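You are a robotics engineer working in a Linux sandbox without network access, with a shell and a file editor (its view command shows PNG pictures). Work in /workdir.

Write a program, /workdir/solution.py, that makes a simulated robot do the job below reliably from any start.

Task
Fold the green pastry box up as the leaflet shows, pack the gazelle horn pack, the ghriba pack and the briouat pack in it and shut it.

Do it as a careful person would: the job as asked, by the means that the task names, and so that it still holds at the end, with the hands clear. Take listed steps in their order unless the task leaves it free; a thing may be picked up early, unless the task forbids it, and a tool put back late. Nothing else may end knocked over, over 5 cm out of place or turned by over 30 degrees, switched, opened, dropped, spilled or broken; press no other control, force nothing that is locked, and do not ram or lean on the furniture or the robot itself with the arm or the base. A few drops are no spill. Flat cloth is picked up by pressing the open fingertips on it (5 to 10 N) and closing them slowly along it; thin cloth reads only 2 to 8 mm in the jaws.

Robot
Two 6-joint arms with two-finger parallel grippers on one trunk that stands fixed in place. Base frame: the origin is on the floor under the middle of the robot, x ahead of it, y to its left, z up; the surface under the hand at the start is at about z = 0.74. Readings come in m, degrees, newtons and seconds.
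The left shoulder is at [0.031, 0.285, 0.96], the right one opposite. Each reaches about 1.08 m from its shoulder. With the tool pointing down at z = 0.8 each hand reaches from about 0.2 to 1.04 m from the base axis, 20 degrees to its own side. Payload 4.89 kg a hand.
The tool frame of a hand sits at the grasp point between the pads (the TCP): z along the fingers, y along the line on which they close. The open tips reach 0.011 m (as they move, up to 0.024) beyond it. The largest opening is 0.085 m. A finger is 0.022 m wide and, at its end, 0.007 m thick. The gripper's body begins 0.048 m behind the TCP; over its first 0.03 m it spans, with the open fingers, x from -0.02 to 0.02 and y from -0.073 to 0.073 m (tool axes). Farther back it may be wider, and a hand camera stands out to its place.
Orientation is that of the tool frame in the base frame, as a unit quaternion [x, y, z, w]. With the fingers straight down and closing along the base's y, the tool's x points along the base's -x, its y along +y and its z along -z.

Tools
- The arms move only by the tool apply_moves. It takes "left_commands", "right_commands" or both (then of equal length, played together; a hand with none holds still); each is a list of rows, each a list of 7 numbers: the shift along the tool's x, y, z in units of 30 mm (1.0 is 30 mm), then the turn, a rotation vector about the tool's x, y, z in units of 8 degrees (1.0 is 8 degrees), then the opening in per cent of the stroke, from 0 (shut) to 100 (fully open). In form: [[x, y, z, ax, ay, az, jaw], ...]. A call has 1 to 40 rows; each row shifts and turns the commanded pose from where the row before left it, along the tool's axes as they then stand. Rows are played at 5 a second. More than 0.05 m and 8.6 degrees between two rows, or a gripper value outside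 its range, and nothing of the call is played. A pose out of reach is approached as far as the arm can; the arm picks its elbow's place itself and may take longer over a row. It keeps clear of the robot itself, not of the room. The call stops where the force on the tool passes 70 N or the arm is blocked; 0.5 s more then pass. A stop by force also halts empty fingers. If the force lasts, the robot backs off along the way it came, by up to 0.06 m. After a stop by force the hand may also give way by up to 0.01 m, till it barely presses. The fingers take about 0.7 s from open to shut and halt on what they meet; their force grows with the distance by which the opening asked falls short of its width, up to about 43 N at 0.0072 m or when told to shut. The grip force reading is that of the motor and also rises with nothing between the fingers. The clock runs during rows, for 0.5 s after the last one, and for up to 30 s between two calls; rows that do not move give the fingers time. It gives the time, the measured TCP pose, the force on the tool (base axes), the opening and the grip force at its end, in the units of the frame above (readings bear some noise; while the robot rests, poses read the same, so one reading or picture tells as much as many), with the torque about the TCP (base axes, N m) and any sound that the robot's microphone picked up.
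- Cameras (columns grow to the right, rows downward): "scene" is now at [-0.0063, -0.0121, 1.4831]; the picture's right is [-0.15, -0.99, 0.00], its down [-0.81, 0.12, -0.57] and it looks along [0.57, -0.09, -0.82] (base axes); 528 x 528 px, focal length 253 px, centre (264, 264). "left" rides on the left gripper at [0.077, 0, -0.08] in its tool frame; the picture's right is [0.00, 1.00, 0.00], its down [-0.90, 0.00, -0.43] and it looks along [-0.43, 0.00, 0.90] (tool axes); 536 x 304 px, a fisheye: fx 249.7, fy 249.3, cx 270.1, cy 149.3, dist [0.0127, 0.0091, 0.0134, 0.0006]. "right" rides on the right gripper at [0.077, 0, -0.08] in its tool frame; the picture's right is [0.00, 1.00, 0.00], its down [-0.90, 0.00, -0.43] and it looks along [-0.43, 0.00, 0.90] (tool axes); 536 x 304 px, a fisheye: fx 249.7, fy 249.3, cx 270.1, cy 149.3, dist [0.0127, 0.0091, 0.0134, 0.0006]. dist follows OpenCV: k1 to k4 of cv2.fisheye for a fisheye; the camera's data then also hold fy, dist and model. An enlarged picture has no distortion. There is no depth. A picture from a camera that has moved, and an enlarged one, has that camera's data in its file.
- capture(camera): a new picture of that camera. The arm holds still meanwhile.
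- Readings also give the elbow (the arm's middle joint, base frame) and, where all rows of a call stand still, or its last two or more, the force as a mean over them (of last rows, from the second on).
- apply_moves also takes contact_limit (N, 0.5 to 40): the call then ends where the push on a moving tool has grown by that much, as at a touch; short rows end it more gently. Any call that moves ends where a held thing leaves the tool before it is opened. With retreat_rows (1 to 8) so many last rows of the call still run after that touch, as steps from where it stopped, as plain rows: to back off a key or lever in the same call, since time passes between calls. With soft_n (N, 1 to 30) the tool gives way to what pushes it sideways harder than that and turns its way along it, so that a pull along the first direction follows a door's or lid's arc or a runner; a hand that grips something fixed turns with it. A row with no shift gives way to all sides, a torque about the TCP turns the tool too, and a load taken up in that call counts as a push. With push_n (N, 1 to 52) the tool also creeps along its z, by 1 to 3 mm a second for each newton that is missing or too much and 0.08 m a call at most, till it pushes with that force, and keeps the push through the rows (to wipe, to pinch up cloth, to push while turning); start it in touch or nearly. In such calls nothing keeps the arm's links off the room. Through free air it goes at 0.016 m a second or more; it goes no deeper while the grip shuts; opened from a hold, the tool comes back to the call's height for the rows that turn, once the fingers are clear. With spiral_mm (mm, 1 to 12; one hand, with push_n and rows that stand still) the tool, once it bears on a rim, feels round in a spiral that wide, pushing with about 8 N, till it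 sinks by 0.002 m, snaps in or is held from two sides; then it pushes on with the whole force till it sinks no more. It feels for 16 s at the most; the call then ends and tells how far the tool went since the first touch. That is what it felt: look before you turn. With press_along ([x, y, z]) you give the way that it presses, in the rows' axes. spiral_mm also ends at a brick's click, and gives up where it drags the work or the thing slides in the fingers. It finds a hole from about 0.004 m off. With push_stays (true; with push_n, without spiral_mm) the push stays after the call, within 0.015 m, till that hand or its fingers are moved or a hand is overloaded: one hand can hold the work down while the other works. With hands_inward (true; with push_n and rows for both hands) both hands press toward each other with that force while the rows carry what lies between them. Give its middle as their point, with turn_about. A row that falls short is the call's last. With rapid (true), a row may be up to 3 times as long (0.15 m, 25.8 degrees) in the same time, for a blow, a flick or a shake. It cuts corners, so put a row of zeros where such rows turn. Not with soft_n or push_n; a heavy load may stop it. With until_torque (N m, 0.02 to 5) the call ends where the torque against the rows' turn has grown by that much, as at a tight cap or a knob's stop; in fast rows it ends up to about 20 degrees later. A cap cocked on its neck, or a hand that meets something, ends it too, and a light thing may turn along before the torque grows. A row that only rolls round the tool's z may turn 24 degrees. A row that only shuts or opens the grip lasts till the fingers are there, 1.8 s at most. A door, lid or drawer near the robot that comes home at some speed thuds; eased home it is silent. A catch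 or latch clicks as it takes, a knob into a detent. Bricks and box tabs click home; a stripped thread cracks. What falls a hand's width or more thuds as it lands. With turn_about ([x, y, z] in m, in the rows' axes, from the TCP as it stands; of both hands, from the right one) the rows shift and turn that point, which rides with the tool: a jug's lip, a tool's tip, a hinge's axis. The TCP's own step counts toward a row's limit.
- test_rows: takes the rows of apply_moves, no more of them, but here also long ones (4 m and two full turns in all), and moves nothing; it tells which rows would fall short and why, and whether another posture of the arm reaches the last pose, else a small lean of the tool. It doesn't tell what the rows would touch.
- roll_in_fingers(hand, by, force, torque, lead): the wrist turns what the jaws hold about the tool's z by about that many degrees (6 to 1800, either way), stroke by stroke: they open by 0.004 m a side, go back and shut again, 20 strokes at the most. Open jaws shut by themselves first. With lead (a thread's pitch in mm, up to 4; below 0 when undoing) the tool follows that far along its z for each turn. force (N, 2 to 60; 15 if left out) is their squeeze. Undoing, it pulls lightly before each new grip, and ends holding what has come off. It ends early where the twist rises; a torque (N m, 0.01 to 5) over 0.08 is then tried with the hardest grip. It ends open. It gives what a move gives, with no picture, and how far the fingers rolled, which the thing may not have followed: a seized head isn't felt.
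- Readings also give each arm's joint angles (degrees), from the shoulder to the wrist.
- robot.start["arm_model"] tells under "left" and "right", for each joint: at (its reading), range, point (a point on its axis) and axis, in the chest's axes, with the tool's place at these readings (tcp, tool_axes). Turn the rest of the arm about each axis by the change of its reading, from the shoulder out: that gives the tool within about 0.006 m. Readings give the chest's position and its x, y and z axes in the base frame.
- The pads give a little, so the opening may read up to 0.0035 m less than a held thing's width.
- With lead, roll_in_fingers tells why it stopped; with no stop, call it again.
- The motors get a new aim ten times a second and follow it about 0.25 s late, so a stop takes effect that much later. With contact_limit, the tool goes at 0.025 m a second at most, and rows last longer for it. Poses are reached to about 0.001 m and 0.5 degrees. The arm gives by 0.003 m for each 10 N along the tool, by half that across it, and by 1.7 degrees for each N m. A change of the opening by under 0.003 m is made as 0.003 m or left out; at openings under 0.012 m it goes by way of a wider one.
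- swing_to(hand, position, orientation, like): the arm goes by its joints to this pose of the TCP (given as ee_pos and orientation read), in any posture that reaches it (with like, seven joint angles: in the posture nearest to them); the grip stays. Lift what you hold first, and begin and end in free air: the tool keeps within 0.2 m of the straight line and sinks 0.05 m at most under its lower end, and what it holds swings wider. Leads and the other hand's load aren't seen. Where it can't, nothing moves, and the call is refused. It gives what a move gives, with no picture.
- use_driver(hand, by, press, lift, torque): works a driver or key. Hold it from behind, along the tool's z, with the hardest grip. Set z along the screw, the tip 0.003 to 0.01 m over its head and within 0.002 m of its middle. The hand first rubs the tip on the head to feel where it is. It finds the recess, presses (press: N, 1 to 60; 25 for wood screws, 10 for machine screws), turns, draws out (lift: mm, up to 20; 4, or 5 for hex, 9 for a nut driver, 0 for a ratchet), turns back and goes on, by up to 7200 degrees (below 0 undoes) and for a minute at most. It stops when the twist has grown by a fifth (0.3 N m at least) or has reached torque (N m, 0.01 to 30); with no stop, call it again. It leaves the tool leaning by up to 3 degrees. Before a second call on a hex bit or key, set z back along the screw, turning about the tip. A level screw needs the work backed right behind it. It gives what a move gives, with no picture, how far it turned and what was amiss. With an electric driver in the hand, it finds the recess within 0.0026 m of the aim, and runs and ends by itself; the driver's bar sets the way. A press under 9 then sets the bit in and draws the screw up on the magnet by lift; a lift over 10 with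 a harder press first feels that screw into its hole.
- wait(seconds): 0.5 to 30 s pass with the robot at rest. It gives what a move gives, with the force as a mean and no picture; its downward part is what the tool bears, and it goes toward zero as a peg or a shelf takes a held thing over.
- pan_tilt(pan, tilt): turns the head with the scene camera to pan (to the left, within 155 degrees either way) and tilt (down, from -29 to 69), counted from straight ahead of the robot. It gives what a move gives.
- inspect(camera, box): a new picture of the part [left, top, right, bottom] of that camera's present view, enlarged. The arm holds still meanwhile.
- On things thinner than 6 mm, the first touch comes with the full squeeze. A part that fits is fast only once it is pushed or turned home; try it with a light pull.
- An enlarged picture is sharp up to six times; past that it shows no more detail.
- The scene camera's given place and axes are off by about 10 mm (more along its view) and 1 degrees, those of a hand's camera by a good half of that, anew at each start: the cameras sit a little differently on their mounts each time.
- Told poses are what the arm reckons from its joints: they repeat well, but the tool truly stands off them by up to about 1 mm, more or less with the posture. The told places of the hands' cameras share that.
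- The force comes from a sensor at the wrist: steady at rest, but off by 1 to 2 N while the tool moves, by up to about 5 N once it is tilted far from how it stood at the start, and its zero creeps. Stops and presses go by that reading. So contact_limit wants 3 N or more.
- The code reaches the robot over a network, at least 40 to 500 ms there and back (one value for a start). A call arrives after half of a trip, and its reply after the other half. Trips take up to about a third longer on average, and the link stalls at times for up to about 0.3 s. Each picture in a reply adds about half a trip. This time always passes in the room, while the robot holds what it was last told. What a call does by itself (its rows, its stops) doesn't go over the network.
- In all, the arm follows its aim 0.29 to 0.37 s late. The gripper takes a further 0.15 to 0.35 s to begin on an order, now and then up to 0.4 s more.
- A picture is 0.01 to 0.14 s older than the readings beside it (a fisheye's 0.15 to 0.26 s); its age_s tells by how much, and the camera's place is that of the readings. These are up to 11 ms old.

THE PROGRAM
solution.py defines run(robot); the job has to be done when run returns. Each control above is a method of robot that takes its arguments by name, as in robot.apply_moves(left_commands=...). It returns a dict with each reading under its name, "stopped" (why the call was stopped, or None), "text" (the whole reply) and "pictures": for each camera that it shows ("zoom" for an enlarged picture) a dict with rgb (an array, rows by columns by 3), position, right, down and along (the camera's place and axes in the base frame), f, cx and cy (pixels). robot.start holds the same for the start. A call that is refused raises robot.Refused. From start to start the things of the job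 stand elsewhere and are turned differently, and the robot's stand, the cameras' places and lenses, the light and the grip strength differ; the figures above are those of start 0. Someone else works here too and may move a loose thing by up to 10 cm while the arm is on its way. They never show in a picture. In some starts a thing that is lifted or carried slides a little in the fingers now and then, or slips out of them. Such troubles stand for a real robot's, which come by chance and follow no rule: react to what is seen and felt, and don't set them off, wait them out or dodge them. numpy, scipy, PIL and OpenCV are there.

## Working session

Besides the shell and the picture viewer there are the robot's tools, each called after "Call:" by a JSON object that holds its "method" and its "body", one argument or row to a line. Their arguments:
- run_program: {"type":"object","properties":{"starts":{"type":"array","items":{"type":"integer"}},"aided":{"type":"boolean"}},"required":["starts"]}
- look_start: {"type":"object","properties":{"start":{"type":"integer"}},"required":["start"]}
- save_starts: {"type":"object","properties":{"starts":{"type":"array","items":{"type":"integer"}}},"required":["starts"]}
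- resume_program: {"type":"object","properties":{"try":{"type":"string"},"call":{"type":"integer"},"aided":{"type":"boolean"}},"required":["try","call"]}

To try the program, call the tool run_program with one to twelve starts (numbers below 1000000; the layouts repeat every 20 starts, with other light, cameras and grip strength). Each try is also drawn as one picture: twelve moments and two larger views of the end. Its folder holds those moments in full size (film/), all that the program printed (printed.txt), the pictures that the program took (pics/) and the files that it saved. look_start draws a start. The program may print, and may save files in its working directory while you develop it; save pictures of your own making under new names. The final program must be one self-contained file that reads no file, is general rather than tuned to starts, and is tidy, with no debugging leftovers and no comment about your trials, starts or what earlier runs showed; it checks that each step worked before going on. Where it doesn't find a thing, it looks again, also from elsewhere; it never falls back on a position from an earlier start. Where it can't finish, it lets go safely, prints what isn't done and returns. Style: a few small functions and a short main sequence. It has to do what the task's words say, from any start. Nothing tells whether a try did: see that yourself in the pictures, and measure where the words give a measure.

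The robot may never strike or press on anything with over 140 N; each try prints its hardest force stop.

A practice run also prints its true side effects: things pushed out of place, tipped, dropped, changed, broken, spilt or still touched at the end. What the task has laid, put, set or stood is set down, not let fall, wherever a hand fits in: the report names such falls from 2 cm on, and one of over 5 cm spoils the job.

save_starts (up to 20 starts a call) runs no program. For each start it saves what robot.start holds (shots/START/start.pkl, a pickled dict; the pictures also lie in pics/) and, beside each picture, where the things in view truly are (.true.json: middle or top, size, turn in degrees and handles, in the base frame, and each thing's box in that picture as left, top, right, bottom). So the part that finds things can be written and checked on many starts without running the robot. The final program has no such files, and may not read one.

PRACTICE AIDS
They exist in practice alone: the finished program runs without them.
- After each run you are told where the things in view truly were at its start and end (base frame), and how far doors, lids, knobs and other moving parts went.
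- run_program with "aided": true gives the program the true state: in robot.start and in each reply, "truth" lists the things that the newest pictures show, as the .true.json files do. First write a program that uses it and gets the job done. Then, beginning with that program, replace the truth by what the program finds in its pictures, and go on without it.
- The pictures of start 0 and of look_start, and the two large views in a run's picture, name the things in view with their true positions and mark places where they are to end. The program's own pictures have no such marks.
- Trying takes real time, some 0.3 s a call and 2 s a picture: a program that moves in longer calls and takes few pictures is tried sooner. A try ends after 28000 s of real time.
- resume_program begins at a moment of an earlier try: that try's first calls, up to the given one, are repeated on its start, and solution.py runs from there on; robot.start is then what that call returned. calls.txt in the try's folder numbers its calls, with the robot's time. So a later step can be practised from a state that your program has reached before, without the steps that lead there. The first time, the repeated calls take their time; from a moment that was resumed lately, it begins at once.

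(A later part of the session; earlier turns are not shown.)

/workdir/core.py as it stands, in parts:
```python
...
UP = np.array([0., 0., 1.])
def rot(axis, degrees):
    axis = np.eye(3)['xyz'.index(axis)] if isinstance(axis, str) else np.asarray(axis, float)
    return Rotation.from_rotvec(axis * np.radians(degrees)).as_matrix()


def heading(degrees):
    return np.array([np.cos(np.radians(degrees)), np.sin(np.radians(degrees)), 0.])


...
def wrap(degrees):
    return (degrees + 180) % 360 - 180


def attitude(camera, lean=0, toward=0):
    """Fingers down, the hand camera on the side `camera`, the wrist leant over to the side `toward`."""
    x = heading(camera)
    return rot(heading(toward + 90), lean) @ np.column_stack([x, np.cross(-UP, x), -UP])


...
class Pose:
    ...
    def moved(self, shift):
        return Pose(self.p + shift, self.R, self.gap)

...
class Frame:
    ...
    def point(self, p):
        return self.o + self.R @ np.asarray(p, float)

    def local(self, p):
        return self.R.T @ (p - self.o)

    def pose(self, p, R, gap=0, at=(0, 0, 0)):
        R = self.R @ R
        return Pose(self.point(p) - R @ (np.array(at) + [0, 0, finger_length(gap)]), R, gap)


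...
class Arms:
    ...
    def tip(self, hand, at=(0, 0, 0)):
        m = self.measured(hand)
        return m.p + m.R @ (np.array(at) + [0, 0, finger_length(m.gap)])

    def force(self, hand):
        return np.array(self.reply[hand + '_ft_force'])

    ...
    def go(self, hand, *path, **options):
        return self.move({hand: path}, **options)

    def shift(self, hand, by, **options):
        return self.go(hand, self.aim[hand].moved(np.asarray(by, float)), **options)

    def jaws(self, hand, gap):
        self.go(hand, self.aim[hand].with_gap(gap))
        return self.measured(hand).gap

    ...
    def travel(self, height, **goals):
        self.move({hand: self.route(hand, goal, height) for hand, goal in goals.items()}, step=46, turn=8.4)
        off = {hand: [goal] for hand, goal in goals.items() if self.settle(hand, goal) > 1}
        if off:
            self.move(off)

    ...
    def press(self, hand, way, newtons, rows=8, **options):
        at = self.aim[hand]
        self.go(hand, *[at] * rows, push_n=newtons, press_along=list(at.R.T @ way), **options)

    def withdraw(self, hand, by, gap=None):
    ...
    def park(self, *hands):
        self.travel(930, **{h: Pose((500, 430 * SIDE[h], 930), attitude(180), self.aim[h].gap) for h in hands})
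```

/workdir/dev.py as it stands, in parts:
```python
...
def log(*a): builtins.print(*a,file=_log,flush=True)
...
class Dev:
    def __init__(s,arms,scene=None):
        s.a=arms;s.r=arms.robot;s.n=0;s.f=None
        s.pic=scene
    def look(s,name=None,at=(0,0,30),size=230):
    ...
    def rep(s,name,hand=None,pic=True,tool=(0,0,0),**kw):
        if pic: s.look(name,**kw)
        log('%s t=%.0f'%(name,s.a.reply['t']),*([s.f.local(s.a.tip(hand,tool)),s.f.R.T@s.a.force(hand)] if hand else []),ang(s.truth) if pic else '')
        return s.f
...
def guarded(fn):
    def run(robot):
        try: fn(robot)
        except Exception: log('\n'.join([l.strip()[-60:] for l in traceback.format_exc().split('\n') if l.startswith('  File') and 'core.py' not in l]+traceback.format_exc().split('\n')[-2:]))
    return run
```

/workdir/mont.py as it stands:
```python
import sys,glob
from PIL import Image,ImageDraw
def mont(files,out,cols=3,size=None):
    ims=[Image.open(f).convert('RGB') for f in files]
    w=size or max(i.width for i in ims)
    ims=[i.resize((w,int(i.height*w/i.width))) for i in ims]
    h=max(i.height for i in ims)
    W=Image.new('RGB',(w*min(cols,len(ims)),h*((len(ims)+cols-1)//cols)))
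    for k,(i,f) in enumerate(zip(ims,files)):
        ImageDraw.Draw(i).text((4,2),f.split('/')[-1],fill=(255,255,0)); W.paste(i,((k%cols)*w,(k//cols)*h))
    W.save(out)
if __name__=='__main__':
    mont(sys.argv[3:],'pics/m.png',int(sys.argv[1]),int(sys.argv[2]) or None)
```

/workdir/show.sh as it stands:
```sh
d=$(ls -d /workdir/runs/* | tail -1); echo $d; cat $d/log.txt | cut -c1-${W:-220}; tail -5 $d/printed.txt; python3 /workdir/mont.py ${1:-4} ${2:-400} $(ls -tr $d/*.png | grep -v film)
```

Call:
{"method": "resume_program", "body": {
  "try": "020_start18",
  "call": 64,
  "aided": true
}}

```text
start 18: the program ran to its end; ended at 201 s after 53 calls; force stops 0; side effects: feast box back is still touched; feast box lid is still touched; picture: runs/023_start18/film.png
truly, at the start (base frame, m): green pastry box middle [0.596, -0.073, 0.741], turned -87.0 degrees; gazelle horn pack middle [0.672, -0.34, 0.749], turned -107.0 degrees; green pastry box inside top [0.599, -0.073, 0.743], turned -87.0 degrees; ghriba pack middle [0.608, 0.231, 0.749], turned -75.0 degrees; briouat pack middle [0.824, -0.28, 0.749], turned 44.0 degrees; green pastry box left inner wall middle [0.585, 0.111, 0.741], turned to 0.0 degrees (shut 90.0, open 0.0); green pastry box left wall top middle [0.587, 0.081, 0.741], turned to 0.0 degrees (shut 90.0, open 0.0); green pastry box left outer wall middle [0.588, 0.052, 0.741], turned to -0.0 degrees (shut 90.0, open 0.0); green pastry box left front ear middle [0.505, 0.043, 0.741], turned to -0.0 degrees (shut 90.0, open 0.0); green pastry box left back ear middle [0.673, 0.052, 0.741], turned to 0.0 degrees (shut 90.0, open 0.0); green pastry box right inner wall middle [0.606, -0.257, 0.741], turned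 to 0.0 degrees (shut 90.0, open 0.0); green pastry box right wall top middle [0.604, -0.228, 0.741], turned to 0.0 degrees (shut 90.0, open 0.0); green pastry box right back ear middle [0.686, -0.189, 0.741], turned to 0.0 degrees (shut 90.0, open 0.0); green pastry box right outer wall middle [0.603, -0.198, 0.741], turned to -0.0 degrees (shut 90.0, open 0.0); green pastry box right lid wing middle [0.772, -0.17, 0.741], turned to 0.0 degrees (shut 90.0, open 0.0); green pastry box left lid wing middle [0.76, 0.043, 0.741], turned to 0.0 degrees (shut 90.0, open 0.0)
truly, at the end (base frame, m): green pastry box middle [0.639, 0.009, 0.741], turned 26.0 degrees; gazelle horn pack middle [0.672, -0.34, 0.749], turned -107.0 degrees; green pastry box inside top [0.638, 0.012, 0.743], turned 26.0 degrees; ghriba pack middle [0.6, 0.459, 0.749], turned -90.0 degrees; briouat pack middle [0.824, -0.28, 0.749], turned 44.0 degrees; green pastry box left back ear middle [0.53, 0.004, 0.773], turned to -76.0 degrees (shut 90.0, open 0.0); green pastry box tuck flap middle [0.689, -0.096, 0.801], turned to -46.0 degrees (shut 90.0, open 0.0); green pastry box left outer wall middle [0.527, -0.045, 0.742], turned to 1.0 degrees (shut 90.0, open 0.0); green pastry box left lid wing middle [0.565, -0.082, 0.77], turned to -0.2 degrees (shut 90.0, open 0.0); green pastry box back wall middle [0.625, 0.039, 0.75], turned to 161.7 degrees (shut 90.0, open 0.0); green pastry box left wall top middle [0.5, -0.058, 0.742], turned to -0.7 degrees (shut 90.0, open 0.0); green pastry box lid middle [0.66, -0.034, 0.77], turned to 6.5 degrees (shut 90.0, open 0.0); green pastry box front wall middle [0.673, -0.062, 0.759], turned to 43.1 degrees (shut 90.0, open 0.0); green pastry box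 left front ear middle [0.564, -0.113, 0.759], turned to -0.2 degrees (shut 90.0, open 0.0); green pastry box left inner wall middle [0.473, -0.071, 0.743], turned to 0.4 degrees (shut 90.0, open 0.0); green pastry box right front ear middle [0.782, -0.009, 0.759], turned to -0.1 degrees (shut 90.0, open 0.0)
truly, parts that move: green pastry box left inner wall turns from 90 (shut) to 0 (open) degrees: 0 at the start, -0.1 to 1.7 on the way, 0.4 at the end; green pastry box left wall top turns from 90 (shut) to 0 (open) degrees: 0 at the start, -1.1 to 0.7 on the way, -0.7 at the end; green pastry box left outer wall turns from 90 (shut) to 0 (open) degrees: -0 at the start, -1.9 to 1 on the way, 1 at the end; green pastry box left front ear turns from 90 (shut) to 0 (open) degrees: -0 at the start, -0.2 to -0 on the way, -0.2 at the end; green pastry box left back ear turns from 90 (shut) to 0 (open) degrees: 0 at the start, -76 to 0.4 on the way, -76 at the end; green pastry box right inner wall turns from 90 (shut) to 0 (open) degrees: 0 at the start, -0.1 to 0 on the way, -0.1 at the end; green pastry box right wall top turns from 90 (shut) to 0 (open) degrees: 0 at the start, -0.1 to 0 on the way, -0.1 at the end; green pastry box right back ear turns from 90 (shut) to 0 (open) degrees: 0 at the start, -33.5 to 0.5 on the way, -33.5 at the end
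```

```bash
cd /workdir; ./show.sh 5 280
```

```text
/workdir/runs/023_start18
free t=117 !box(630,-47,742,0,t0) BW=15 FW=70
h t=124 [-159.6  -27.     8. ] [-3.3 -1.2 29.2] !box(630,-47,742,0,t0) BW=15 FW=70
s90 t=134 [-34.4 101.4 182. ] [-1.6  1.4 -1.8] !box(630,-47,744,0,t0) BW=73 FW=70 L=10 LIW=2 LOW=-2
back t=138 [-34.4 160.3  40.4] [-1.5 -0.1 -1.2] !box(630,-47,742,0,t0) BW=34 FW=70
s130 t=142 [-34.9  -5.6  87.7] [-0.8  2.   0.2] !box(630,-47,742,0,t0) BW=127 FW=70 L=6
s150 t=144 [-34.7 -31.7  59.1] [-1.4  4.6  3.6] !box(630,-48,742,0,t0) BW=139 FW=70 L=20 LBE=-5
s156 t=146 [-34.3 -37.6  49.2] [-0.7  3.9  5.8] !box(630,-48,742,0,t0) BW=142 FW=68 L=27 LBE=-11
s160 t=147 [-33.9 -40.4  45.5] [-1.3  3.7  7.5] !box(630,-48,742,0,t0) BW=145 FW=55 L=27 LBE=-18
rest t=160 [-130.3  478.4  165.7] [-0.4  0.3  0. ] !box(630,-48,742,0,t0) FW=55 L=12 LBE=-6
carried t=171 [-122.8   56.2   22.2] [ 0.5  0.1 -0.1] !box(623,-31,741,-9,t0) BW=70 FW=55 L=11 LBE=-6
free t=180 !box(624,-29,741,-11,t0) BW=70 FW=55 L=11 LBE=-6
h t=189 [-70.6  34.1  14.3] [-2.7 -2.7 18.4] !box(648,-52,741,-6,t0) BW=150 FW=54 L=19 LBE=-34 LLW=4 RBE=-34
fold t=199 [  19.6 -116.4   21.3] [  7.7 -19.5   5.3] !box(636,11,741,26,t0) BW=162 FW=22 L=16 LBE=-75 TF=-88
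rest t=201 [ -12.1 -146.8   57.7] [0.4 1.3 0.3] !box(639,9,741,26,t0) BW=162 FW=43 L=6 LBE=-76 TF=-46
```

```bash
cd /workdir
cat > steps.py <<'E'
from dev import *
FACE=(-11,0,0)
def mirror(s,b): return b if s>0 else 180-b
def hold(a,hand,f,p,R,newtons=30,gap=70,height=880):
    a.travel(height,**{hand:f.pose((p[0],p[1],17),R,gap)})
    a.press(hand,-UP,newtons,11)
def let_go(a,hand,length=60):
    a.withdraw(hand,-length*a.aim[hand].R[:,2]*.5+UP*length*.5)
def against(f,hinge,out,into,radius,angle,R):
    t=np.radians(angle); out,into=np.asarray(out,float),np.asarray(into,float)
    u,n=out*np.cos(t)+into*np.sin(t),into*np.cos(t)-out*np.sin(t)
    return f.pose(hinge+radius*u-(1.5+11*abs(n@R[:,0])+6.5*abs(n@R[:,1]))*n,R)
def prise(a,hand,f,edge,side,length,newtons,angle,extra=0):
    out=f.R@heading(side); R=attitude(side)
    a.travel(830,**{hand:f.pose(np.array([*edge,6])+6*heading(side),R,0,FACE)})
    a.shift(hand,-7*UP,step=8)
    a.press(hand,-out,newtons,12)
    at=a.aim[hand]; log('preload',a.force(hand)@out,f.local(a.tip(hand,FACE)))
    a.go(hand,*[at.moved((length*np.sin(t)+1.5)*UP-(length*(1-np.cos(t))+extra)*out) for t in np.radians(np.linspace(0,angle,5)[1:])],step=45)
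    held=a.force(hand)@out
    a.withdraw(hand,out*(15+length*.3))
    return held
def fold_front(a,hand,f,x,peak,lean=30):
    R=attitude(-90,lean,-90); h=np.array([x,-59,1.5])
    path=[against(f,h,(0,-1,0),UP,40,t,R) for t in np.linspace(30,peak,13)]
    a.travel(790,**{hand:path[0].moved(f.R@[0,-32,0])})
    a.go(hand,*path,step=12)
def spin(p0,R0,centre0,centre1,turn,t,gap):
    Q=rot('z',turn*t)
    return Pose(centre0+(centre1-centre0)*t+Q@(p0-centre0),Q@R0,gap)
def carry(a,hand,f,goal,camera,x=45):
    R=attitude(camera)
    a.travel(870,**{hand:f.pose((x,-65,30),R,60)})
    a.go(hand,f.pose((x,-63,22),R,0)); a.go(hand,a.aim[hand]); at=a.aim[hand]; turn=wrap(goal.yaw-f.yaw)
    n=int(max(abs(turn)/6,np.linalg.norm(goal.o-f.o)/20))+1
    a.go(hand,*[spin(at.p,at.R,f.point((0,-4,0)),goal.o,turn,t,0) for t in np.arange(1,n+1)/n])
def drop(a,hand):
    a.jaws(hand,45); a.withdraw(hand,50*UP)
def move_pack(a,hand,t,to):
    c=np.array(t['centre'])*1000; cam=180+(t['yaw']+90-180+90)%180-90
    g=Frame(c[0],c[1],0); R=attitude(cam)
    a.travel(860,**{hand:g.pose((0,0,4),R,75)}); a.jaws(hand,40)
    a.travel(a.aim[hand].p[2]+8,**{hand:Frame(*to,0).pose((0,0,4),attitude(180),40)}); a.jaws(hand,75); a.withdraw(hand,50*UP)
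def crease_back(a,f):
    hold(a,'left',f,(0,95),attitude(90,35,90),25)
    at=a.aim['right']; h=f.point((0,59,1.5)); axis=-f.R[:,0]
    grip=f.point((0,-59,1.5))-h; arm=at.p-h-grip
    P=lambda t: Pose(h+rot(axis,t)@grip+rot(axis,t*.35)@arm,rot(axis,t*.35)@at.R,0)
    a.go('right',*[P(t) for t in np.linspace(0,45,7)[1:]]); a.go('right',P(25))
    let_go(a,'left'); a.park('left')
    a.go('right',*[P(t) for t in (15,7,0)]); drop(a,'right')
def fold_back(a,d,f,peak):
    H,W='right','left'
    hold(a,H,f,(-155,-15),attitude(180,28,180),28,50)
    h=np.array([-25,59,1.5])
    P=lambda t,r: against(f,h,(0,1,0),UP,r,t,attitude(90,np.interp(t,[70,130],[52,28]),90))
    arc=lambda r,t0,t1: [P(t,r) for t in np.linspace(t0,t1,int(abs(t1-t0)/8)+2)]
    a.travel(830,left=P(12,185).moved(f.R@[0,45,0]))
    a.go(W,*arc(185,12,80),*arc(185,80,28),*arc(108,28,122),*arc(108,122,55),*arc(42,55,peak),step=30); d.rep('peak',W,size=300)
    a.go(W,*arc(42,peak,65),P(60,100)); a.withdraw(W,f.R@[0,60,30]); let_go(a,H); a.park(H,W)
def fold_ear(a,hand,f,s,back,wall,peak):
    e=1 if back else -1; t=np.radians(wall)
    up=np.array([0,e*np.cos(t),np.sin(t)]); into=np.array([0,-e*np.sin(t),np.cos(t)])
    h=np.array([95*s,59*e,1.5])+14*up
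    def P(t,r=38):
        R=attitude(mirror(s,-80),40,mirror(s,np.interp(t,[30,130],[10,-30]))) if back else attitude(mirror(s,-105),30,mirror(s,-5))
        return against(f,h,(s,0,0),into,r,t,R)
    a.travel(860,**{hand:P(-25).moved(f.R@[50*s,0,0])})
    a.go(hand,*[P(t) for t in np.linspace(-25,peak,16)],step=15)
    return [P(t) for t in np.linspace(peak,60,6)]+[P(60).moved(f.R@[45*s,0,15])]
E
cat > solution.py <<'E'
import sys; sys.path.insert(0,'/workdir')
from steps import *
@guarded
def run(robot):
    a=Arms(robot); d=Dev(a); robot.pan_tilt(pan=-5,tilt=55); T={t['name']:t for t in robot.capture(camera='scene')['truth']}; f=d.look()
    move_pack(a,'left',T['ghriba pack'],(600,460))
    H,W='left','right'
    hold(a,H,f,(28,12),attitude(90,28,90),42,40); a.shift(H,f.R@[0,-3,0]); f=d.rep('h',H)
    for N in (18,20,22):
        held=prise(a,W,f,(28,-112),-90,53,N,52,2); log('held',held); f=d.rep('prise',H)
        if held>4: break
    else: return
    fold_front(a,W,f,32,148); d.rep('fold',W); a.withdraw(W,f.R@[0,-50,40]); let_go(a,H); a.park(H); f=d.rep('rest',W)
    carry(a,W,f,Frame(622,-50,0),180); f=d.rep('carried',W)
    crease_back(a,f); f=d.rep('creased',size=300)
    fold_back(a,d,f,148); f=d.rep('back',size=300)
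    carry(a,'right',f,Frame(570,0,-90),180,x=-45); drop(a,'right'); a.park('right'); f=d.rep('turned',size=300)
    for s,H,W in ((1,'left','right'),(-1,'right','left')):
        hold(a,H,f,(-175*s,0),attitude(mirror(s,180),20,mirror(s,180)),30,66)
        for back in (1,0):
            out=fold_ear(a,W,f,s,back,82,152); d.rep('ear',W,at=(60*s,0,30),size=170); a.go(W,*out); f=d.rep('earrest',W,at=(60*s,0,30),size=170)
        let_go(a,H); a.park(H,W)
    d.rep('ears')
E
```

```text
(no output)
```

Call:
{"method": "run_program", "body": {
  "starts": [18],
  "aided": true
}}

```text
start 18: the program ran to its end; ended at 212 s after 98 calls; force stops 1, the hardest at 70 N; side effects: feast box right inner is still touched; picture: runs/024_start18/film.png
truly, at the start (base frame, m): green pastry box middle [0.596, -0.073, 0.741], turned -87.0 degrees; gazelle horn pack middle [0.672, -0.34, 0.749], turned -107.0 degrees; green pastry box inside top [0.599, -0.073, 0.743], turned -87.0 degrees; ghriba pack middle [0.608, 0.231, 0.749], turned -75.0 degrees; briouat pack middle [0.824, -0.28, 0.749], turned 44.0 degrees; green pastry box left inner wall middle [0.585, 0.111, 0.741], turned to 0.0 degrees (shut 90.0, open 0.0); green pastry box left wall top middle [0.587, 0.081, 0.741], turned to 0.0 degrees (shut 90.0, open 0.0); green pastry box left outer wall middle [0.588, 0.052, 0.741], turned to -0.0 degrees (shut 90.0, open 0.0); green pastry box left front ear middle [0.505, 0.043, 0.741], turned to -0.0 degrees (shut 90.0, open 0.0); green pastry box left back ear middle [0.673, 0.052, 0.741], turned to 0.0 degrees (shut 90.0, open 0.0); green pastry box right inner wall middle [0.606, -0.257, 0.741], turned to 0.0 degrees (shut 90.0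, open 0.0); green pastry box right wall top middle [0.604, -0.228, 0.741], turned to 0.0 degrees (shut 90.0, open 0.0); green pastry box right back ear middle [0.686, -0.189, 0.741], turned to 0.0 degrees (shut 90.0, open 0.0); green pastry box right outer wall middle [0.603, -0.198, 0.741], turned to -0.0 degrees (shut 90.0, open 0.0); green pastry box right lid wing middle [0.772, -0.17, 0.741], turned to 0.0 degrees (shut 90.0, open 0.0); green pastry box left lid wing middle [0.76, 0.043, 0.741], turned to 0.0 degrees (shut 90.0, open 0.0)
truly, at the end (base frame, m): green pastry box middle [0.543, 0.077, 0.741], turned -95.0 degrees; gazelle horn pack middle [0.672, -0.34, 0.749], turned -107.0 degrees; green pastry box inside top [0.547, 0.077, 0.743], turned -95.0 degrees; ghriba pack middle [0.6, 0.459, 0.749], turned -90.0 degrees; briouat pack middle [0.824, -0.28, 0.749], turned 44.0 degrees; green pastry box right wall top middle [0.53, -0.077, 0.741], turned to -0.2 degrees (shut 90.0, open 0.0); green pastry box right inner wall middle [0.528, -0.107, 0.741], turned to 0.2 degrees (shut 90.0, open 0.0); green pastry box right outer wall middle [0.533, -0.048, 0.742], turned to 0.0 degrees (shut 90.0, open 0.0); green pastry box left back ear middle [0.632, 0.191, 0.755], turned to 1.2 degrees (shut 90.0, open 0.0); green pastry box right front ear middle [0.492, -0.016, 0.774], turned to 85.6 degrees (shut 90.0, open 0.0); green pastry box right back ear middle [0.613, -0.05, 0.755], turned to 0.1 degrees (shut 90.0, open 0.0); green pastry box left inner wall middle [0.557, 0.26, 0.742], turned to 0.4 degrees (shut 90.0, open 0.0); green pastry box left wall top middle [0.555, 0.231, 0.742], turned to 0.6 degrees (shut 90.0, open 0.0); green pastry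 box left lid wing middle [0.701, 0.171, 0.806], turned to 0.6 degrees (shut 90.0, open 0.0); green pastry box left outer wall middle [0.553, 0.201, 0.742], turned to 0.2 degrees (shut 90.0, open 0.0); green pastry box right lid wing middle [0.684, -0.041, 0.806], turned to 0.4 degrees (shut 90.0, open 0.0)
truly, parts that move: green pastry box left inner wall turns from 90 (shut) to 0 (open) degrees: 0 at the start, 0 to 1.1 on the way, 0.4 at the end; green pastry box left wall top turns from 90 (shut) to 0 (open) degrees: 0 at the start, -0.7 to 0.7 on the way, 0.6 at the end; green pastry box left outer wall turns from 90 (shut) to 0 (open) degrees: -0 at the start, -0.3 to 0.4 on the way, 0.2 at the end; green pastry box left front ear turns from 90 (shut) to 0 (open) degrees: -0 at the start, -17 to -0 on the way, -4.3 at the end; green pastry box left back ear turns from 90 (shut) to 0 (open) degrees: 0 at the start, 0 to 1.2 on the way, 1.2 at the end; green pastry box right inner wall turns from 90 (shut) to 0 (open) degrees: 0 at the start, 0 to 0.5 on the way, 0.2 at the end; green pastry box right wall top turns from 90 (shut) to 0 (open) degrees: 0 at the start, -0.2 to 0.6 on the way, -0.2 at the end; green pastry box right back ear turns from 90 (shut) to 0 (open) degrees: 0 at the start, 0 to 8.5 on the way, 0.1 at the end
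```

```bash
cd /workdir; ./show.sh 6 250
```

```text
/workdir/runs/024_start18
h t=26 [28.7 12.3  7.4] [-0.7 -2.5 38.9] !box(596,-73,741,-87,t0)
preload 15.986248879395264 [  28.1 -112.2   -0.3]
held 10.805256983749247
prise t=40 [28.4 11.7  7.2] [-1.4  3.4 37.2] !box(598,-73,741,-87,t0) FW=25
fold t=47 [ 32.5 -28.3  27.8] [  1.1 -11.8   5.8] !box(598,-73,741,-87,t0) FW=143 LFE=-17 RFE=-17
rest t=60 [ 32.5 -75.4  63.8] [0.3 0.1 0.1] !box(598,-73,741,-87,t0) FW=74 LFE=-5 RFE=-5
carried t=72 [ 44.7 -59.3  22.3] [-1.3 -0.9  2.3] !box(622,-50,742,0,t0) FW=90 LFE=-5 RFE=-5
creased t=97 !box(622,-50,742,0,t1) BW=14 FW=74 LFE=-5 RFE=-5
peak t=122 [-28.   90.2  40. ] [-15.   15.3  33.9] !box(613,-115,741,-8,t0) BW=66 L=20 LFE=-4 TF=-114
back t=136 !box(613,-115,742,-8,t0) FW=74 L=7 LFE=-4 RFE=-5 TF=-51
turned t=156 !box(569,0,741,-90,t0) LFE=-4 RFE=-5
ear t=176 [151.9  83.7  18.2] [5.3 1.  2.6] !box(537,92,741,-96,t0) BW=33 LFE=-4 RBE=8
earrest t=179 [251.6  95.5  32.3] [-2.3  0.5  0.7] !box(537,93,741,-97,t0) BW=33 FW=73 LFE=-4
ear t=188 [ 64.6 -41.   18.8] [-0.2  1.3  1.2] !box(543,91,741,-93,t0) BW=32 FW=70 LFE=-4 RFE=162
earrest t=191 [163.9 -48.8  33.2] [-1.8 -0.3  0.6] !box(543,91,741,-93,t0) BW=32 FW=70 LFE=-4 RFE=86
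File "/workdir/dev.py", line 50, in run
File "solution.py", line 21, in run
File "/workdir/steps.py", line 69, in fold_ear
core.Trouble: stopped in row 5 (right hand): the force on the tool passed its limit at 70 N (the readings are from after the stop); the commanded pose is now the measured one
```

```bash
cd /workdir; python3 - <<'E'
s=open('steps.py').read()
s=s.replace("*arc(108,28,122),*arc(108,122,55),*arc(42,55,peak),step=30)","*arc(108,28,peak),step=30)").replace("a.go(W,*arc(42,peak,65),P(60,100)); a.withdraw","a.go(W,*arc(108,peak,60)); a.withdraw")
open('steps.py','w').write(s)
E
awk '$2>=94 && $2<=99' runs/024_start18/calls.txt; cat > solution.py <<'E'
import sys; sys.path.insert(0,'/workdir')
from steps import *
@guarded
def run(robot):
    a=Arms(robot); d=Dev(a); f=d.look()
    fold_back(a,d,f,143); f=d.rep('back',size=300)
    carry(a,'right',f,Frame(570,0,-90),180,x=-45); drop(a,'right'); a.park('right'); f=d.rep('turned',size=300)
    for s,H,W in ((1,'left','right'),(-1,'right','left')):
        hold(a,H,f,(-175*s,0),attitude(mirror(s,180),20,mirror(s,180)),30,66)
        for back in (1,0):
            out=fold_ear(a,W,f,s,back,73,148); d.rep('ear',W,at=(60*s,0,30),size=170)
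            if s>0 and not back: robot.wait(seconds=15)
            if s<0 and back:
                for k in range(3): a.go(W,*out[:5],*out[:5][::-1])
            a.go(W,*out); f=d.rep('earrest',W,at=(60*s,0,30),size=170)
        let_go(a,H); a.park(H,W)
    d.rep('ears')
E
```

```text
48 95.0 s apply_moves
49 96.6 s apply_moves
50 96.8 s inspect
```

Call:
{"method": "resume_program", "body": {
  "try": "024_start18",
  "call": 49,
  "aided": true
}}

```text
start 18: the program ran to its end; ended at 115 s after 8 calls; force stops 1, the hardest at 70 N; side effects: feast box left back ear is still touched; feast box left side is still touched; picture: runs/025_start18/film.png
truly, at the start (base frame, m): green pastry box middle [0.596, -0.073, 0.741], turned -87.0 degrees; gazelle horn pack middle [0.672, -0.34, 0.749], turned -107.0 degrees; green pastry box inside top [0.599, -0.073, 0.743], turned -87.0 degrees; ghriba pack middle [0.608, 0.231, 0.749], turned -75.0 degrees; briouat pack middle [0.824, -0.28, 0.749], turned 44.0 degrees; green pastry box left inner wall middle [0.585, 0.111, 0.741], turned to 0.0 degrees (shut 90.0, open 0.0); green pastry box left wall top middle [0.587, 0.081, 0.741], turned to 0.0 degrees (shut 90.0, open 0.0); green pastry box left outer wall middle [0.588, 0.052, 0.741], turned to -0.0 degrees (shut 90.0, open 0.0); green pastry box left front ear middle [0.505, 0.043, 0.741], turned to -0.0 degrees (shut 90.0, open 0.0); green pastry box left back ear middle [0.673, 0.052, 0.741], turned to 0.0 degrees (shut 90.0, open 0.0); green pastry box right inner wall middle [0.606, -0.257, 0.741], turned to 0.0 degrees (shut 90.0, open 0.0); green pastry box right wall top middle [0.604, -0.228, 0.741], turned to 0.0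 degrees (shut 90.0, open 0.0); green pastry box right back ear middle [0.686, -0.189, 0.741], turned to 0.0 degrees (shut 90.0, open 0.0); green pastry box right outer wall middle [0.603, -0.198, 0.741], turned to -0.0 degrees (shut 90.0, open 0.0); green pastry box right lid wing middle [0.772, -0.17, 0.741], turned to 0.0 degrees (shut 90.0, open 0.0); green pastry box left lid wing middle [0.76, 0.043, 0.741], turned to 0.0 degrees (shut 90.0, open 0.0)
truly, at the end (base frame, m): green pastry box middle [0.603, -0.124, 0.742], turned -7.0 degrees; gazelle horn pack middle [0.672, -0.34, 0.749], turned -107.0 degrees; green pastry box inside top [0.604, -0.12, 0.743], turned -7.0 degrees; ghriba pack middle [0.6, 0.459, 0.749], turned -90.0 degrees; briouat pack middle [0.824, -0.28, 0.749], turned 44.0 degrees; green pastry box left wall top middle [0.45, -0.105, 0.742], turned to 1.0 degrees (shut 90.0, open 0.0); green pastry box tuck flap middle [0.632, 0.109, 0.816], turned to -1.5 degrees (shut 90.0, open 0.0); green pastry box left inner wall middle [0.421, -0.102, 0.742], turned to 0.5 degrees (shut 90.0, open 0.0); green pastry box left outer wall middle [0.479, -0.109, 0.742], turned to -0.0 degrees (shut 90.0, open 0.0); green pastry box left back ear middle [0.493, -0.027, 0.751], turned to -2.0 degrees (shut 90.0, open 0.0); green pastry box left front ear middle [0.475, -0.177, 0.765], turned to -4.4 degrees (shut 90.0, open 0.0); green pastry box lid middle [0.623, 0.035, 0.785], turned to -1.8 degrees (shut 90.0, open 0.0); green pastry box left lid wing middle [0.517, 0.05, 0.786], turned to 0.7 degrees (shut 90.0, open 0.0); green pastry box back wall middle [0.613, -0.041, 0.753], turned to 24.4 degrees (shut 90.0, open 0.0); green pastry box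 right lid wing middle [0.728, 0.024, 0.786], turned to 0.4 degrees (shut 90.0, open 0.0); green pastry box front wall middle [0.595, -0.19, 0.767], turned to 73.7 degrees (shut 90.0, open 0.0)
truly, parts that move: green pastry box left inner wall turns from 90 (shut) to 0 (open) degrees: 0 at the start, 0 to 0.8 on the way, 0.5 at the end; green pastry box left wall top turns from 90 (shut) to 0 (open) degrees: 0 at the start, -0.7 to 1 on the way, 1 at the end; green pastry box left outer wall turns from 90 (shut) to 0 (open) degrees: -0 at the start, -0.1 to 0.1 on the way, -0 at the end; green pastry box left front ear turns from 90 (shut) to 0 (open) degrees: -0 at the start, -17 to -0 on the way, -4.4 at the end; green pastry box left back ear turns from 90 (shut) to 0 (open) degrees: 0 at the start, -2 to 0.3 on the way, -2 at the end; green pastry box right inner wall turns from 90 (shut) to 0 (open) degrees: 0 at the start, 0 to 0 on the way, -0 at the end; green pastry box right wall top turns from 90 (shut) to 0 (open) degrees: 0 at the start, 0 to 0 on the way, -0 at the end; green pastry box right back ear turns from 90 (shut) to 0 (open) degrees: 0 at the start, 0 to 0.1 on the way, 0.1 at the end
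```

```bash
cd /workdir; ./show.sh 6 250
```

```text
/workdir/runs/025_start18
File "/workdir/dev.py", line 50, in run
File "solution.py", line 6, in run
File "/workdir/steps.py", line 59, in fold_back
core.Trouble: stopped in row 24 (right hand): the force on the tool passed its limit at 70 N (the readings are from after the stop); the commanded pose is now the measured one
Traceback (most recent call last):
  File "/workdir/mont.py", line 13, in <module>
    mont(sys.argv[3:],'pics/m.png',int(sys.argv[1]),int(sys.argv[2]) or None)
    ~~~~^^^^^^^^^^^^^^^^^^^^^^^^^^^^^^^^^^^^^^^^^^^^^^^^^^^^^^^^^^^^^^^^^^^^^
  File "/workdir/mont.py", line 7, in mont
    h=max(i.height for i in ims)
ValueError: max() iterable argument is empty
```

View /workdir/pics/m.png

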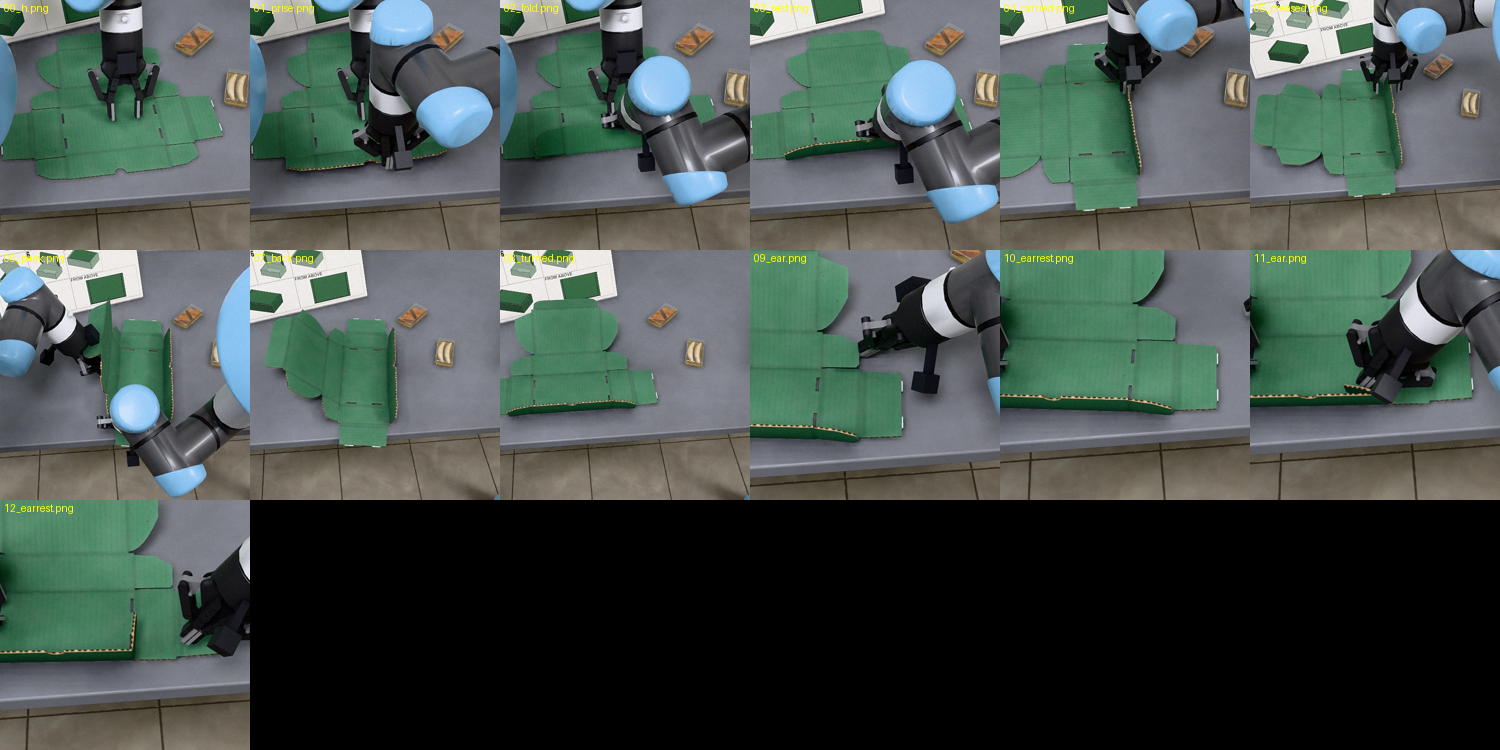

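```bash
cd /workdir; sed -i 's/arc(108,/arc(130,/g' steps.py; sed -i 's/fold_back(a,d,f,143)/fold_back(a,d,f,142)/' solution.py; sed -i 's/^d=/rm -f \/workdir\/pics\/m.png; d=/; s/grep -v film)$/grep -v film) 2>\/dev\/null/' show.sh
```

```text
(no output)
```

Call:
{"method": "resume_program", "body": {
  "try": "024_start18",
  "call": 49,
  "aided": true
}}

```text
start 18: the program ran to its end; ended at 225 s after 52 calls; force stops 1, the hardest at 70 N; side effects: feast box right inner is still touched; picture: runs/026_start18/film.png
truly, at the start (base frame, m): green pastry box middle [0.596, -0.073, 0.741], turned -87.0 degrees; gazelle horn pack middle [0.672, -0.34, 0.749], turned -107.0 degrees; green pastry box inside top [0.599, -0.073, 0.743], turned -87.0 degrees; ghriba pack middle [0.608, 0.231, 0.749], turned -75.0 degrees; briouat pack middle [0.824, -0.28, 0.749], turned 44.0 degrees; green pastry box left inner wall middle [0.585, 0.111, 0.741], turned to 0.0 degrees (shut 90.0, open 0.0); green pastry box left wall top middle [0.587, 0.081, 0.741], turned to 0.0 degrees (shut 90.0, open 0.0); green pastry box left outer wall middle [0.588, 0.052, 0.741], turned to -0.0 degrees (shut 90.0, open 0.0); green pastry box left front ear middle [0.505, 0.043, 0.741], turned to -0.0 degrees (shut 90.0, open 0.0); green pastry box left back ear middle [0.673, 0.052, 0.741], turned to 0.0 degrees (shut 90.0, open 0.0); green pastry box right inner wall middle [0.606, -0.257, 0.741], turned to 0.0 degrees (shut 90.0, open 0.0); green pastry box right wall top middle [0.604, -0.228, 0.741], turned to 0.0 degrees (shut 90.0, open 0.0); green pastry box right back ear middle [0.686, -0.189, 0.741], turned to 0.0 degrees (shut 90.0, open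 0.0); green pastry box right outer wall middle [0.603, -0.198, 0.741], turned to -0.0 degrees (shut 90.0, open 0.0); green pastry box right lid wing middle [0.772, -0.17, 0.741], turned to 0.0 degrees (shut 90.0, open 0.0); green pastry box left lid wing middle [0.76, 0.043, 0.741], turned to 0.0 degrees (shut 90.0, open 0.0)
truly, at the end (base frame, m): green pastry box middle [0.578, 0.0, 0.742], turned -90.0 degrees; gazelle horn pack middle [0.672, -0.34, 0.749], turned -107.0 degrees; green pastry box inside top [0.582, 0.0, 0.743], turned -90.0 degrees; ghriba pack middle [0.6, 0.459, 0.749], turned -90.0 degrees; briouat pack middle [0.824, -0.28, 0.749], turned 44.0 degrees; green pastry box right inner wall middle [0.577, -0.185, 0.742], turned to 0.2 degrees (shut 90.0, open 0.0); green pastry box right wall top middle [0.577, -0.155, 0.742], turned to -0.2 degrees (shut 90.0, open 0.0); green pastry box left back ear middle [0.656, 0.12, 0.758], turned to 1.4 degrees (shut 90.0, open 0.0); green pastry box right outer wall middle [0.577, -0.125, 0.742], turned to 0.0 degrees (shut 90.0, open 0.0); green pastry box left wall top middle [0.578, 0.155, 0.742], turned to -0.7 degrees (shut 90.0, open 0.0); green pastry box left inner wall middle [0.578, 0.184, 0.742], turned to 0.6 degrees (shut 90.0, open 0.0); green pastry box right front ear middle [0.534, -0.096, 0.774], turned to 87.6 degrees (shut 90.0, open 0.0); green pastry box right back ear middle [0.64, -0.107, 0.776], turned to 63.3 degrees (shut 90.0, open 0.0); green pastry box left lid wing middle [0.703, 0.106, 0.829], turned to 0.6 degrees (shut 90.0, open 0.0); green pastry box left outer wall middle [0.578, 0.125, 0.742], turned to 0.1 degrees (shut 90.0, open 0.0); green pastry box right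 lid wing middle [0.703, -0.107, 0.829], turned to 0.4 degrees (shut 90.0, open 0.0)
truly, parts that move: green pastry box left inner wall turns from 90 (shut) to 0 (open) degrees: 0 at the start, 0 to 1 on the way, 0.6 at the end; green pastry box left wall top turns from 90 (shut) to 0 (open) degrees: 0 at the start, -0.7 to 0 on the way, -0.7 at the end; green pastry box left outer wall turns from 90 (shut) to 0 (open) degrees: -0 at the start, -0.1 to 0.2 on the way, 0.1 at the end; green pastry box left front ear turns from 90 (shut) to 0 (open) degrees: -0 at the start, -5.1 to -0 on the way, -4.2 at the end; green pastry box left back ear turns from 90 (shut) to 0 (open) degrees: 0 at the start, 0 to 1.5 on the way, 1.4 at the end; green pastry box right inner wall turns from 90 (shut) to 0 (open) degrees: 0 at the start, 0 to 0.4 on the way, 0.2 at the end; green pastry box right wall top turns from 90 (shut) to 0 (open) degrees: 0 at the start, -0.3 to 0.3 on the way, -0.2 at the end; green pastry box right back ear turns from 90 (shut) to 0 (open) degrees: 0 at the start, 0 to 131 on the way, 63.3 at the end
```

```bash
cd /workdir; ./show.sh 6 250
```

```text
/workdir/runs/026_start18
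peak t=118 [-16.6   0.5  84.4] [-1.   0.1  1.9] !box(614,-94,742,-6,t0) BW=100 FW=74 L=51 LFE=-4 TF=-3
back t=133 !box(615,-93,742,-6,t0) FW=74 L=25 LFE=-4 RFE=-5 TF=-3
turned t=153 !box(570,2,741,-90,t0) LFE=-4 RFE=-5
ear t=171 [71.2 31.7 22.9] [-0.3 -0.1  1.2] !box(573,5,742,-89,t0) BW=44 LFE=-4 RBE=131 RFE=-5
earrest t=174 [171.8  31.   37.3] [-0.9  0.6  1.2] !box(573,5,742,-89,t0) LFE=-4 RBE=63 RFE=-5
ear t=183 [ 69.9 -34.6  23.6] [-0.7  0.9  2.4] !box(574,5,742,-89,t0) FW=72 LFE=-4 RBE=63 RFE=147
earrest t=202 [167.5 -37.4  38.2] [-0.7  0.1  1.1] !box(574,5,742,-89,t0) LFE=-4 RBE=63 RFE=88
File "/workdir/dev.py", line 50, in run
File "solution.py", line 11, in run
File "/workdir/steps.py", line 69, in fold_ear
core.Trouble: stopped in row 5 (right hand): the force on the tool passed its limit at 70 N (the readings are from after the stop); the commanded pose is now the measured one
```

```bash
cd /workdir
cat > solution.py <<'E'
import sys; sys.path.insert(0,'/workdir')
from steps import *
@guarded
def run(robot):
    a=Arms(robot); d=Dev(a); f=d.look()
    H,W='right','left'
    hold(a,H,f,(-155,-15),attitude(180,28,180),28,50); d.rep('h',H,0)
    h=np.array([-25,59,1.5])
    P=lambda t,r: against(f,h,(0,1,0),UP,r,t,attitude(90,np.interp(t,[70,130],[52,28]),90))
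    arc=lambda r,t0,t1: [P(t,r) for t in np.linspace(t0,t1,int(abs(t1-t0)/8)+2)]
    a.travel(830,left=P(12,185).moved(f.R@[0,45,0])); d.rep('h',H,0)
    for k,path in enumerate((arc(185,12,45),arc(185,45,80),arc(185,80,28),[P(28,130)],arc(130,28,70),arc(130,70,110),arc(130,110,142))):
        a.go(W,*path,step=30); d.rep('p%d'%k,W,size=300); d.rep('  h',H,0)
E
```

```text
(no output)
```

Call:
{"method": "resume_program", "body": {
  "try": "024_start18",
  "call": 49,
  "aided": true
}}

```text
start 18: the program ran to its end; ended at 127 s after 21 calls; force stops 0; side effects: feast box lid is still touched; feast box left inner is still touched; picture: runs/027_start18/film.png
truly, at the start (base frame, m): green pastry box middle [0.596, -0.073, 0.741], turned -87.0 degrees; gazelle horn pack middle [0.672, -0.34, 0.749], turned -107.0 degrees; green pastry box inside top [0.599, -0.073, 0.743], turned -87.0 degrees; ghriba pack middle [0.608, 0.231, 0.749], turned -75.0 degrees; briouat pack middle [0.824, -0.28, 0.749], turned 44.0 degrees; green pastry box left inner wall middle [0.585, 0.111, 0.741], turned to 0.0 degrees (shut 90.0, open 0.0); green pastry box left wall top middle [0.587, 0.081, 0.741], turned to 0.0 degrees (shut 90.0, open 0.0); green pastry box left outer wall middle [0.588, 0.052, 0.741], turned to -0.0 degrees (shut 90.0, open 0.0); green pastry box left front ear middle [0.505, 0.043, 0.741], turned to -0.0 degrees (shut 90.0, open 0.0); green pastry box left back ear middle [0.673, 0.052, 0.741], turned to 0.0 degrees (shut 90.0, open 0.0); green pastry box right inner wall middle [0.606, -0.257, 0.741], turned to 0.0 degrees (shut 90.0, open 0.0); green pastry box right wall top middle [0.604, -0.228, 0.741], turned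 to 0.0 degrees (shut 90.0, open 0.0); green pastry box right back ear middle [0.686, -0.189, 0.741], turned to 0.0 degrees (shut 90.0, open 0.0); green pastry box right outer wall middle [0.603, -0.198, 0.741], turned to -0.0 degrees (shut 90.0, open 0.0); green pastry box right lid wing middle [0.772, -0.17, 0.741], turned to 0.0 degrees (shut 90.0, open 0.0); green pastry box left lid wing middle [0.76, 0.043, 0.741], turned to 0.0 degrees (shut 90.0, open 0.0)
truly, at the end (base frame, m): green pastry box middle [0.623, -0.05, 0.742], turned 0.0 degrees; gazelle horn pack middle [0.672, -0.34, 0.749], turned -107.0 degrees; green pastry box inside top [0.623, -0.046, 0.743], turned 0.0 degrees; ghriba pack middle [0.6, 0.459, 0.749], turned -90.0 degrees; briouat pack middle [0.824, -0.28, 0.749], turned 44.0 degrees; green pastry box left wall top middle [0.468, -0.05, 0.741], turned to -1.0 degrees (shut 90.0, open 0.0); green pastry box left inner wall middle [0.438, -0.05, 0.741], turned to 1.2 degrees (shut 90.0, open 0.0); green pastry box lid middle [0.623, -0.076, 0.811], turned to 10.2 degrees (shut 90.0, open 0.0); green pastry box left outer wall middle [0.498, -0.05, 0.742], turned to -0.0 degrees (shut 90.0, open 0.0); green pastry box tuck flap middle [0.623, -0.143, 0.855], turned to 1.1 degrees (shut 90.0, open 0.0); green pastry box left front ear middle [0.502, -0.118, 0.765], turned to -5.1 degrees (shut 90.0, open 0.0); green pastry box left back ear middle [0.502, -0.008, 0.76], turned to -1.5 degrees (shut 90.0, open 0.0); green pastry box left lid wing middle [0.516, -0.078, 0.811], turned to 0.6 degrees (shut 90.0, open 0.0); green pastry box front wall middle [0.623, -0.116, 0.767], turned to 74.2 degrees (shut 90.0, open 0.0); green pastry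 box back wall middle [0.623, -0.01, 0.76], turned to 135.8 degrees (shut 90.0, open 0.0); green pastry box right lid wing middle [0.729, -0.078, 0.811], turned to 0.4 degrees (shut 90.0, open 0.0)
truly, parts that move: green pastry box left inner wall turns from 90 (shut) to 0 (open) degrees: 0 at the start, 0 to 1.8 on the way, 1.2 at the end; green pastry box left wall top turns from 90 (shut) to 0 (open) degrees: 0 at the start, -1 to 0.9 on the way, -1 at the end; green pastry box left outer wall turns from 90 (shut) to 0 (open) degrees: -0 at the start, -2 to 0.1 on the way, -0 at the end; green pastry box left front ear turns from 90 (shut) to 0 (open) degrees: -0 at the start, -5.1 to -0 on the way, -5.1 at the end; green pastry box left back ear turns from 90 (shut) to 0 (open) degrees: 0 at the start, -1.5 to 0.3 on the way, -1.5 at the end; green pastry box right inner wall turns from 90 (shut) to 0 (open) degrees: 0 at the start, 0 to 0 on the way, -0 at the end; green pastry box right wall top turns from 90 (shut) to 0 (open) degrees: 0 at the start, 0 to 0 on the way, -0 at the end; green pastry box right back ear turns from 90 (shut) to 0 (open) degrees: 0 at the start, 0 to 0.1 on the way, 0.1 at the end
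```

```bash
cd /workdir; ./show.sh 4 300
```

```text
/workdir/runs/027_start18
h t=104 [-154.9  -13.9    6.9] [-4.8 -3.8 26.8] 
h t=110 [-154.8  -13.9    7. ] [-4.2 -3.9 26.7] 
p0 t=112 [-24.3 199.  123.8] [-2.1  0.4 -3.1] !box(622,-50,745,0,t0) BW=38 FW=74 L=9 LFE=-5 LIW=2 LOW=-2
  h t=112 [-154.8  -13.8    6.9] [-4.1 -3.5 26.4] 
p1 t=114 [-24.9 101.2 181.3] [-1.2  1.4 -1.6] !box(623,-50,745,0,t1) BW=73 FW=74 L=10 LFE=-5 LIW=2 LOW=-2
  h t=114 [-155.8  -13.8    6.9] [-3.8 -3.2 26.5] 
p2 t=117 [-25.9 228.1  77.8] [-1.7 -0.4 -1.3] !box(623,-50,742,0,t0) BW=32 FW=74 LFE=-5
  h t=117 [-155.8  -13.8    7. ] [-4.  -3.6 26.5] 
p3 t=119 [-25.9 179.5  52. ] [-1.3  0.  -1.1] !box(623,-50,742,0,t0) BW=33 FW=74 LFE=-5
  h t=119 [-155.7  -13.7    6.9] [-3.9 -2.9 26.4] 
p4 t=122 [-25.3 114.1 119.8] [-2.4  1.3 -2.6] !box(623,-50,744,0,t1) BW=67 FW=74 L=5 LFE=-5 LIW=2
  h t=122 [-155.7  -13.7    6.9] [-4.  -3.1 26.5] 
p5 t=124 [-25.2  21.8 126.7] [-1.   1.6 -0.6] !box(623,-50,742,0,t0) BW=106 FW=74 L=7 LFE=-5
  h t=124 [-155.7  -13.7    7. ] [-3.3 -3.  26.6] 
p6 t=127 [-24.4 -41.3  84.5] [-0.4  1.5  1.1] !box(623,-50,742,0,t0) BW=136 FW=74 L=10 LFE=-5
  h t=127 [-155.7  -13.7    7. ] [-3.6 -2.6 25.8] 
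```

```bash
cd /workdir; python3 - <<'E'
s=open('steps.py').read()
s=s.replace("a.go(W,*arc(185,12,80),*arc(185,80,28),*arc(130,28,peak),step=30); d.rep('peak',W,size=300)","a.go(W,*arc(185,12,80),*arc(185,80,17),step=30); a.go(W,P(17,128)); a.go(W,*arc(128,17,peak),step=30); d.rep('peak',W,size=300); a.robot.wait(seconds=25); d.rep('peak',W,size=300)").replace("arc(130,peak,60)","arc(128,peak,60)")
open('steps.py','w').write(s)
s=open('dev.py').read()
s=s.replace("except Exception: log(","except Exception: log([(k,v) for k,v in Dev.last.a.reply.items() if 'force' in k or 'ee_pos' in k],").replace("s.pic=scene","s.pic=scene; Dev.last=s")
open('dev.py','w').write(s)
E
cat > solution.py <<'E'
import sys; sys.path.insert(0,'/workdir')
from steps import *
@guarded
def run(robot):
    a=Arms(robot); d=Dev(a); f=d.look()
    fold_back(a,d,f,141); f=d.rep('back',size=300)
    carry(a,'right',f,Frame(570,0,-90),180,x=-45); drop(a,'right'); a.park('right'); f=d.rep('turned',size=300)
    for s,H,W in ((1,'left','right'),(-1,'right','left')):
        hold(a,H,f,(-175*s,0),attitude(mirror(s,180),20,mirror(s,180)),30,66); d.rep('h',H,0)
        for back in (1,0):
            out=fold_ear(a,W,f,s,back,80,148); d.rep('ear',W,at=(60*s,0,30),size=170)
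            robot.wait(seconds=15)
            a.go(W,*out); f=d.rep('earrest',W,at=(60*s,0,30),size=170)
        let_go(a,H); a.park(H,W)
    d.rep('ears')
E
```

```text
(no output)
```

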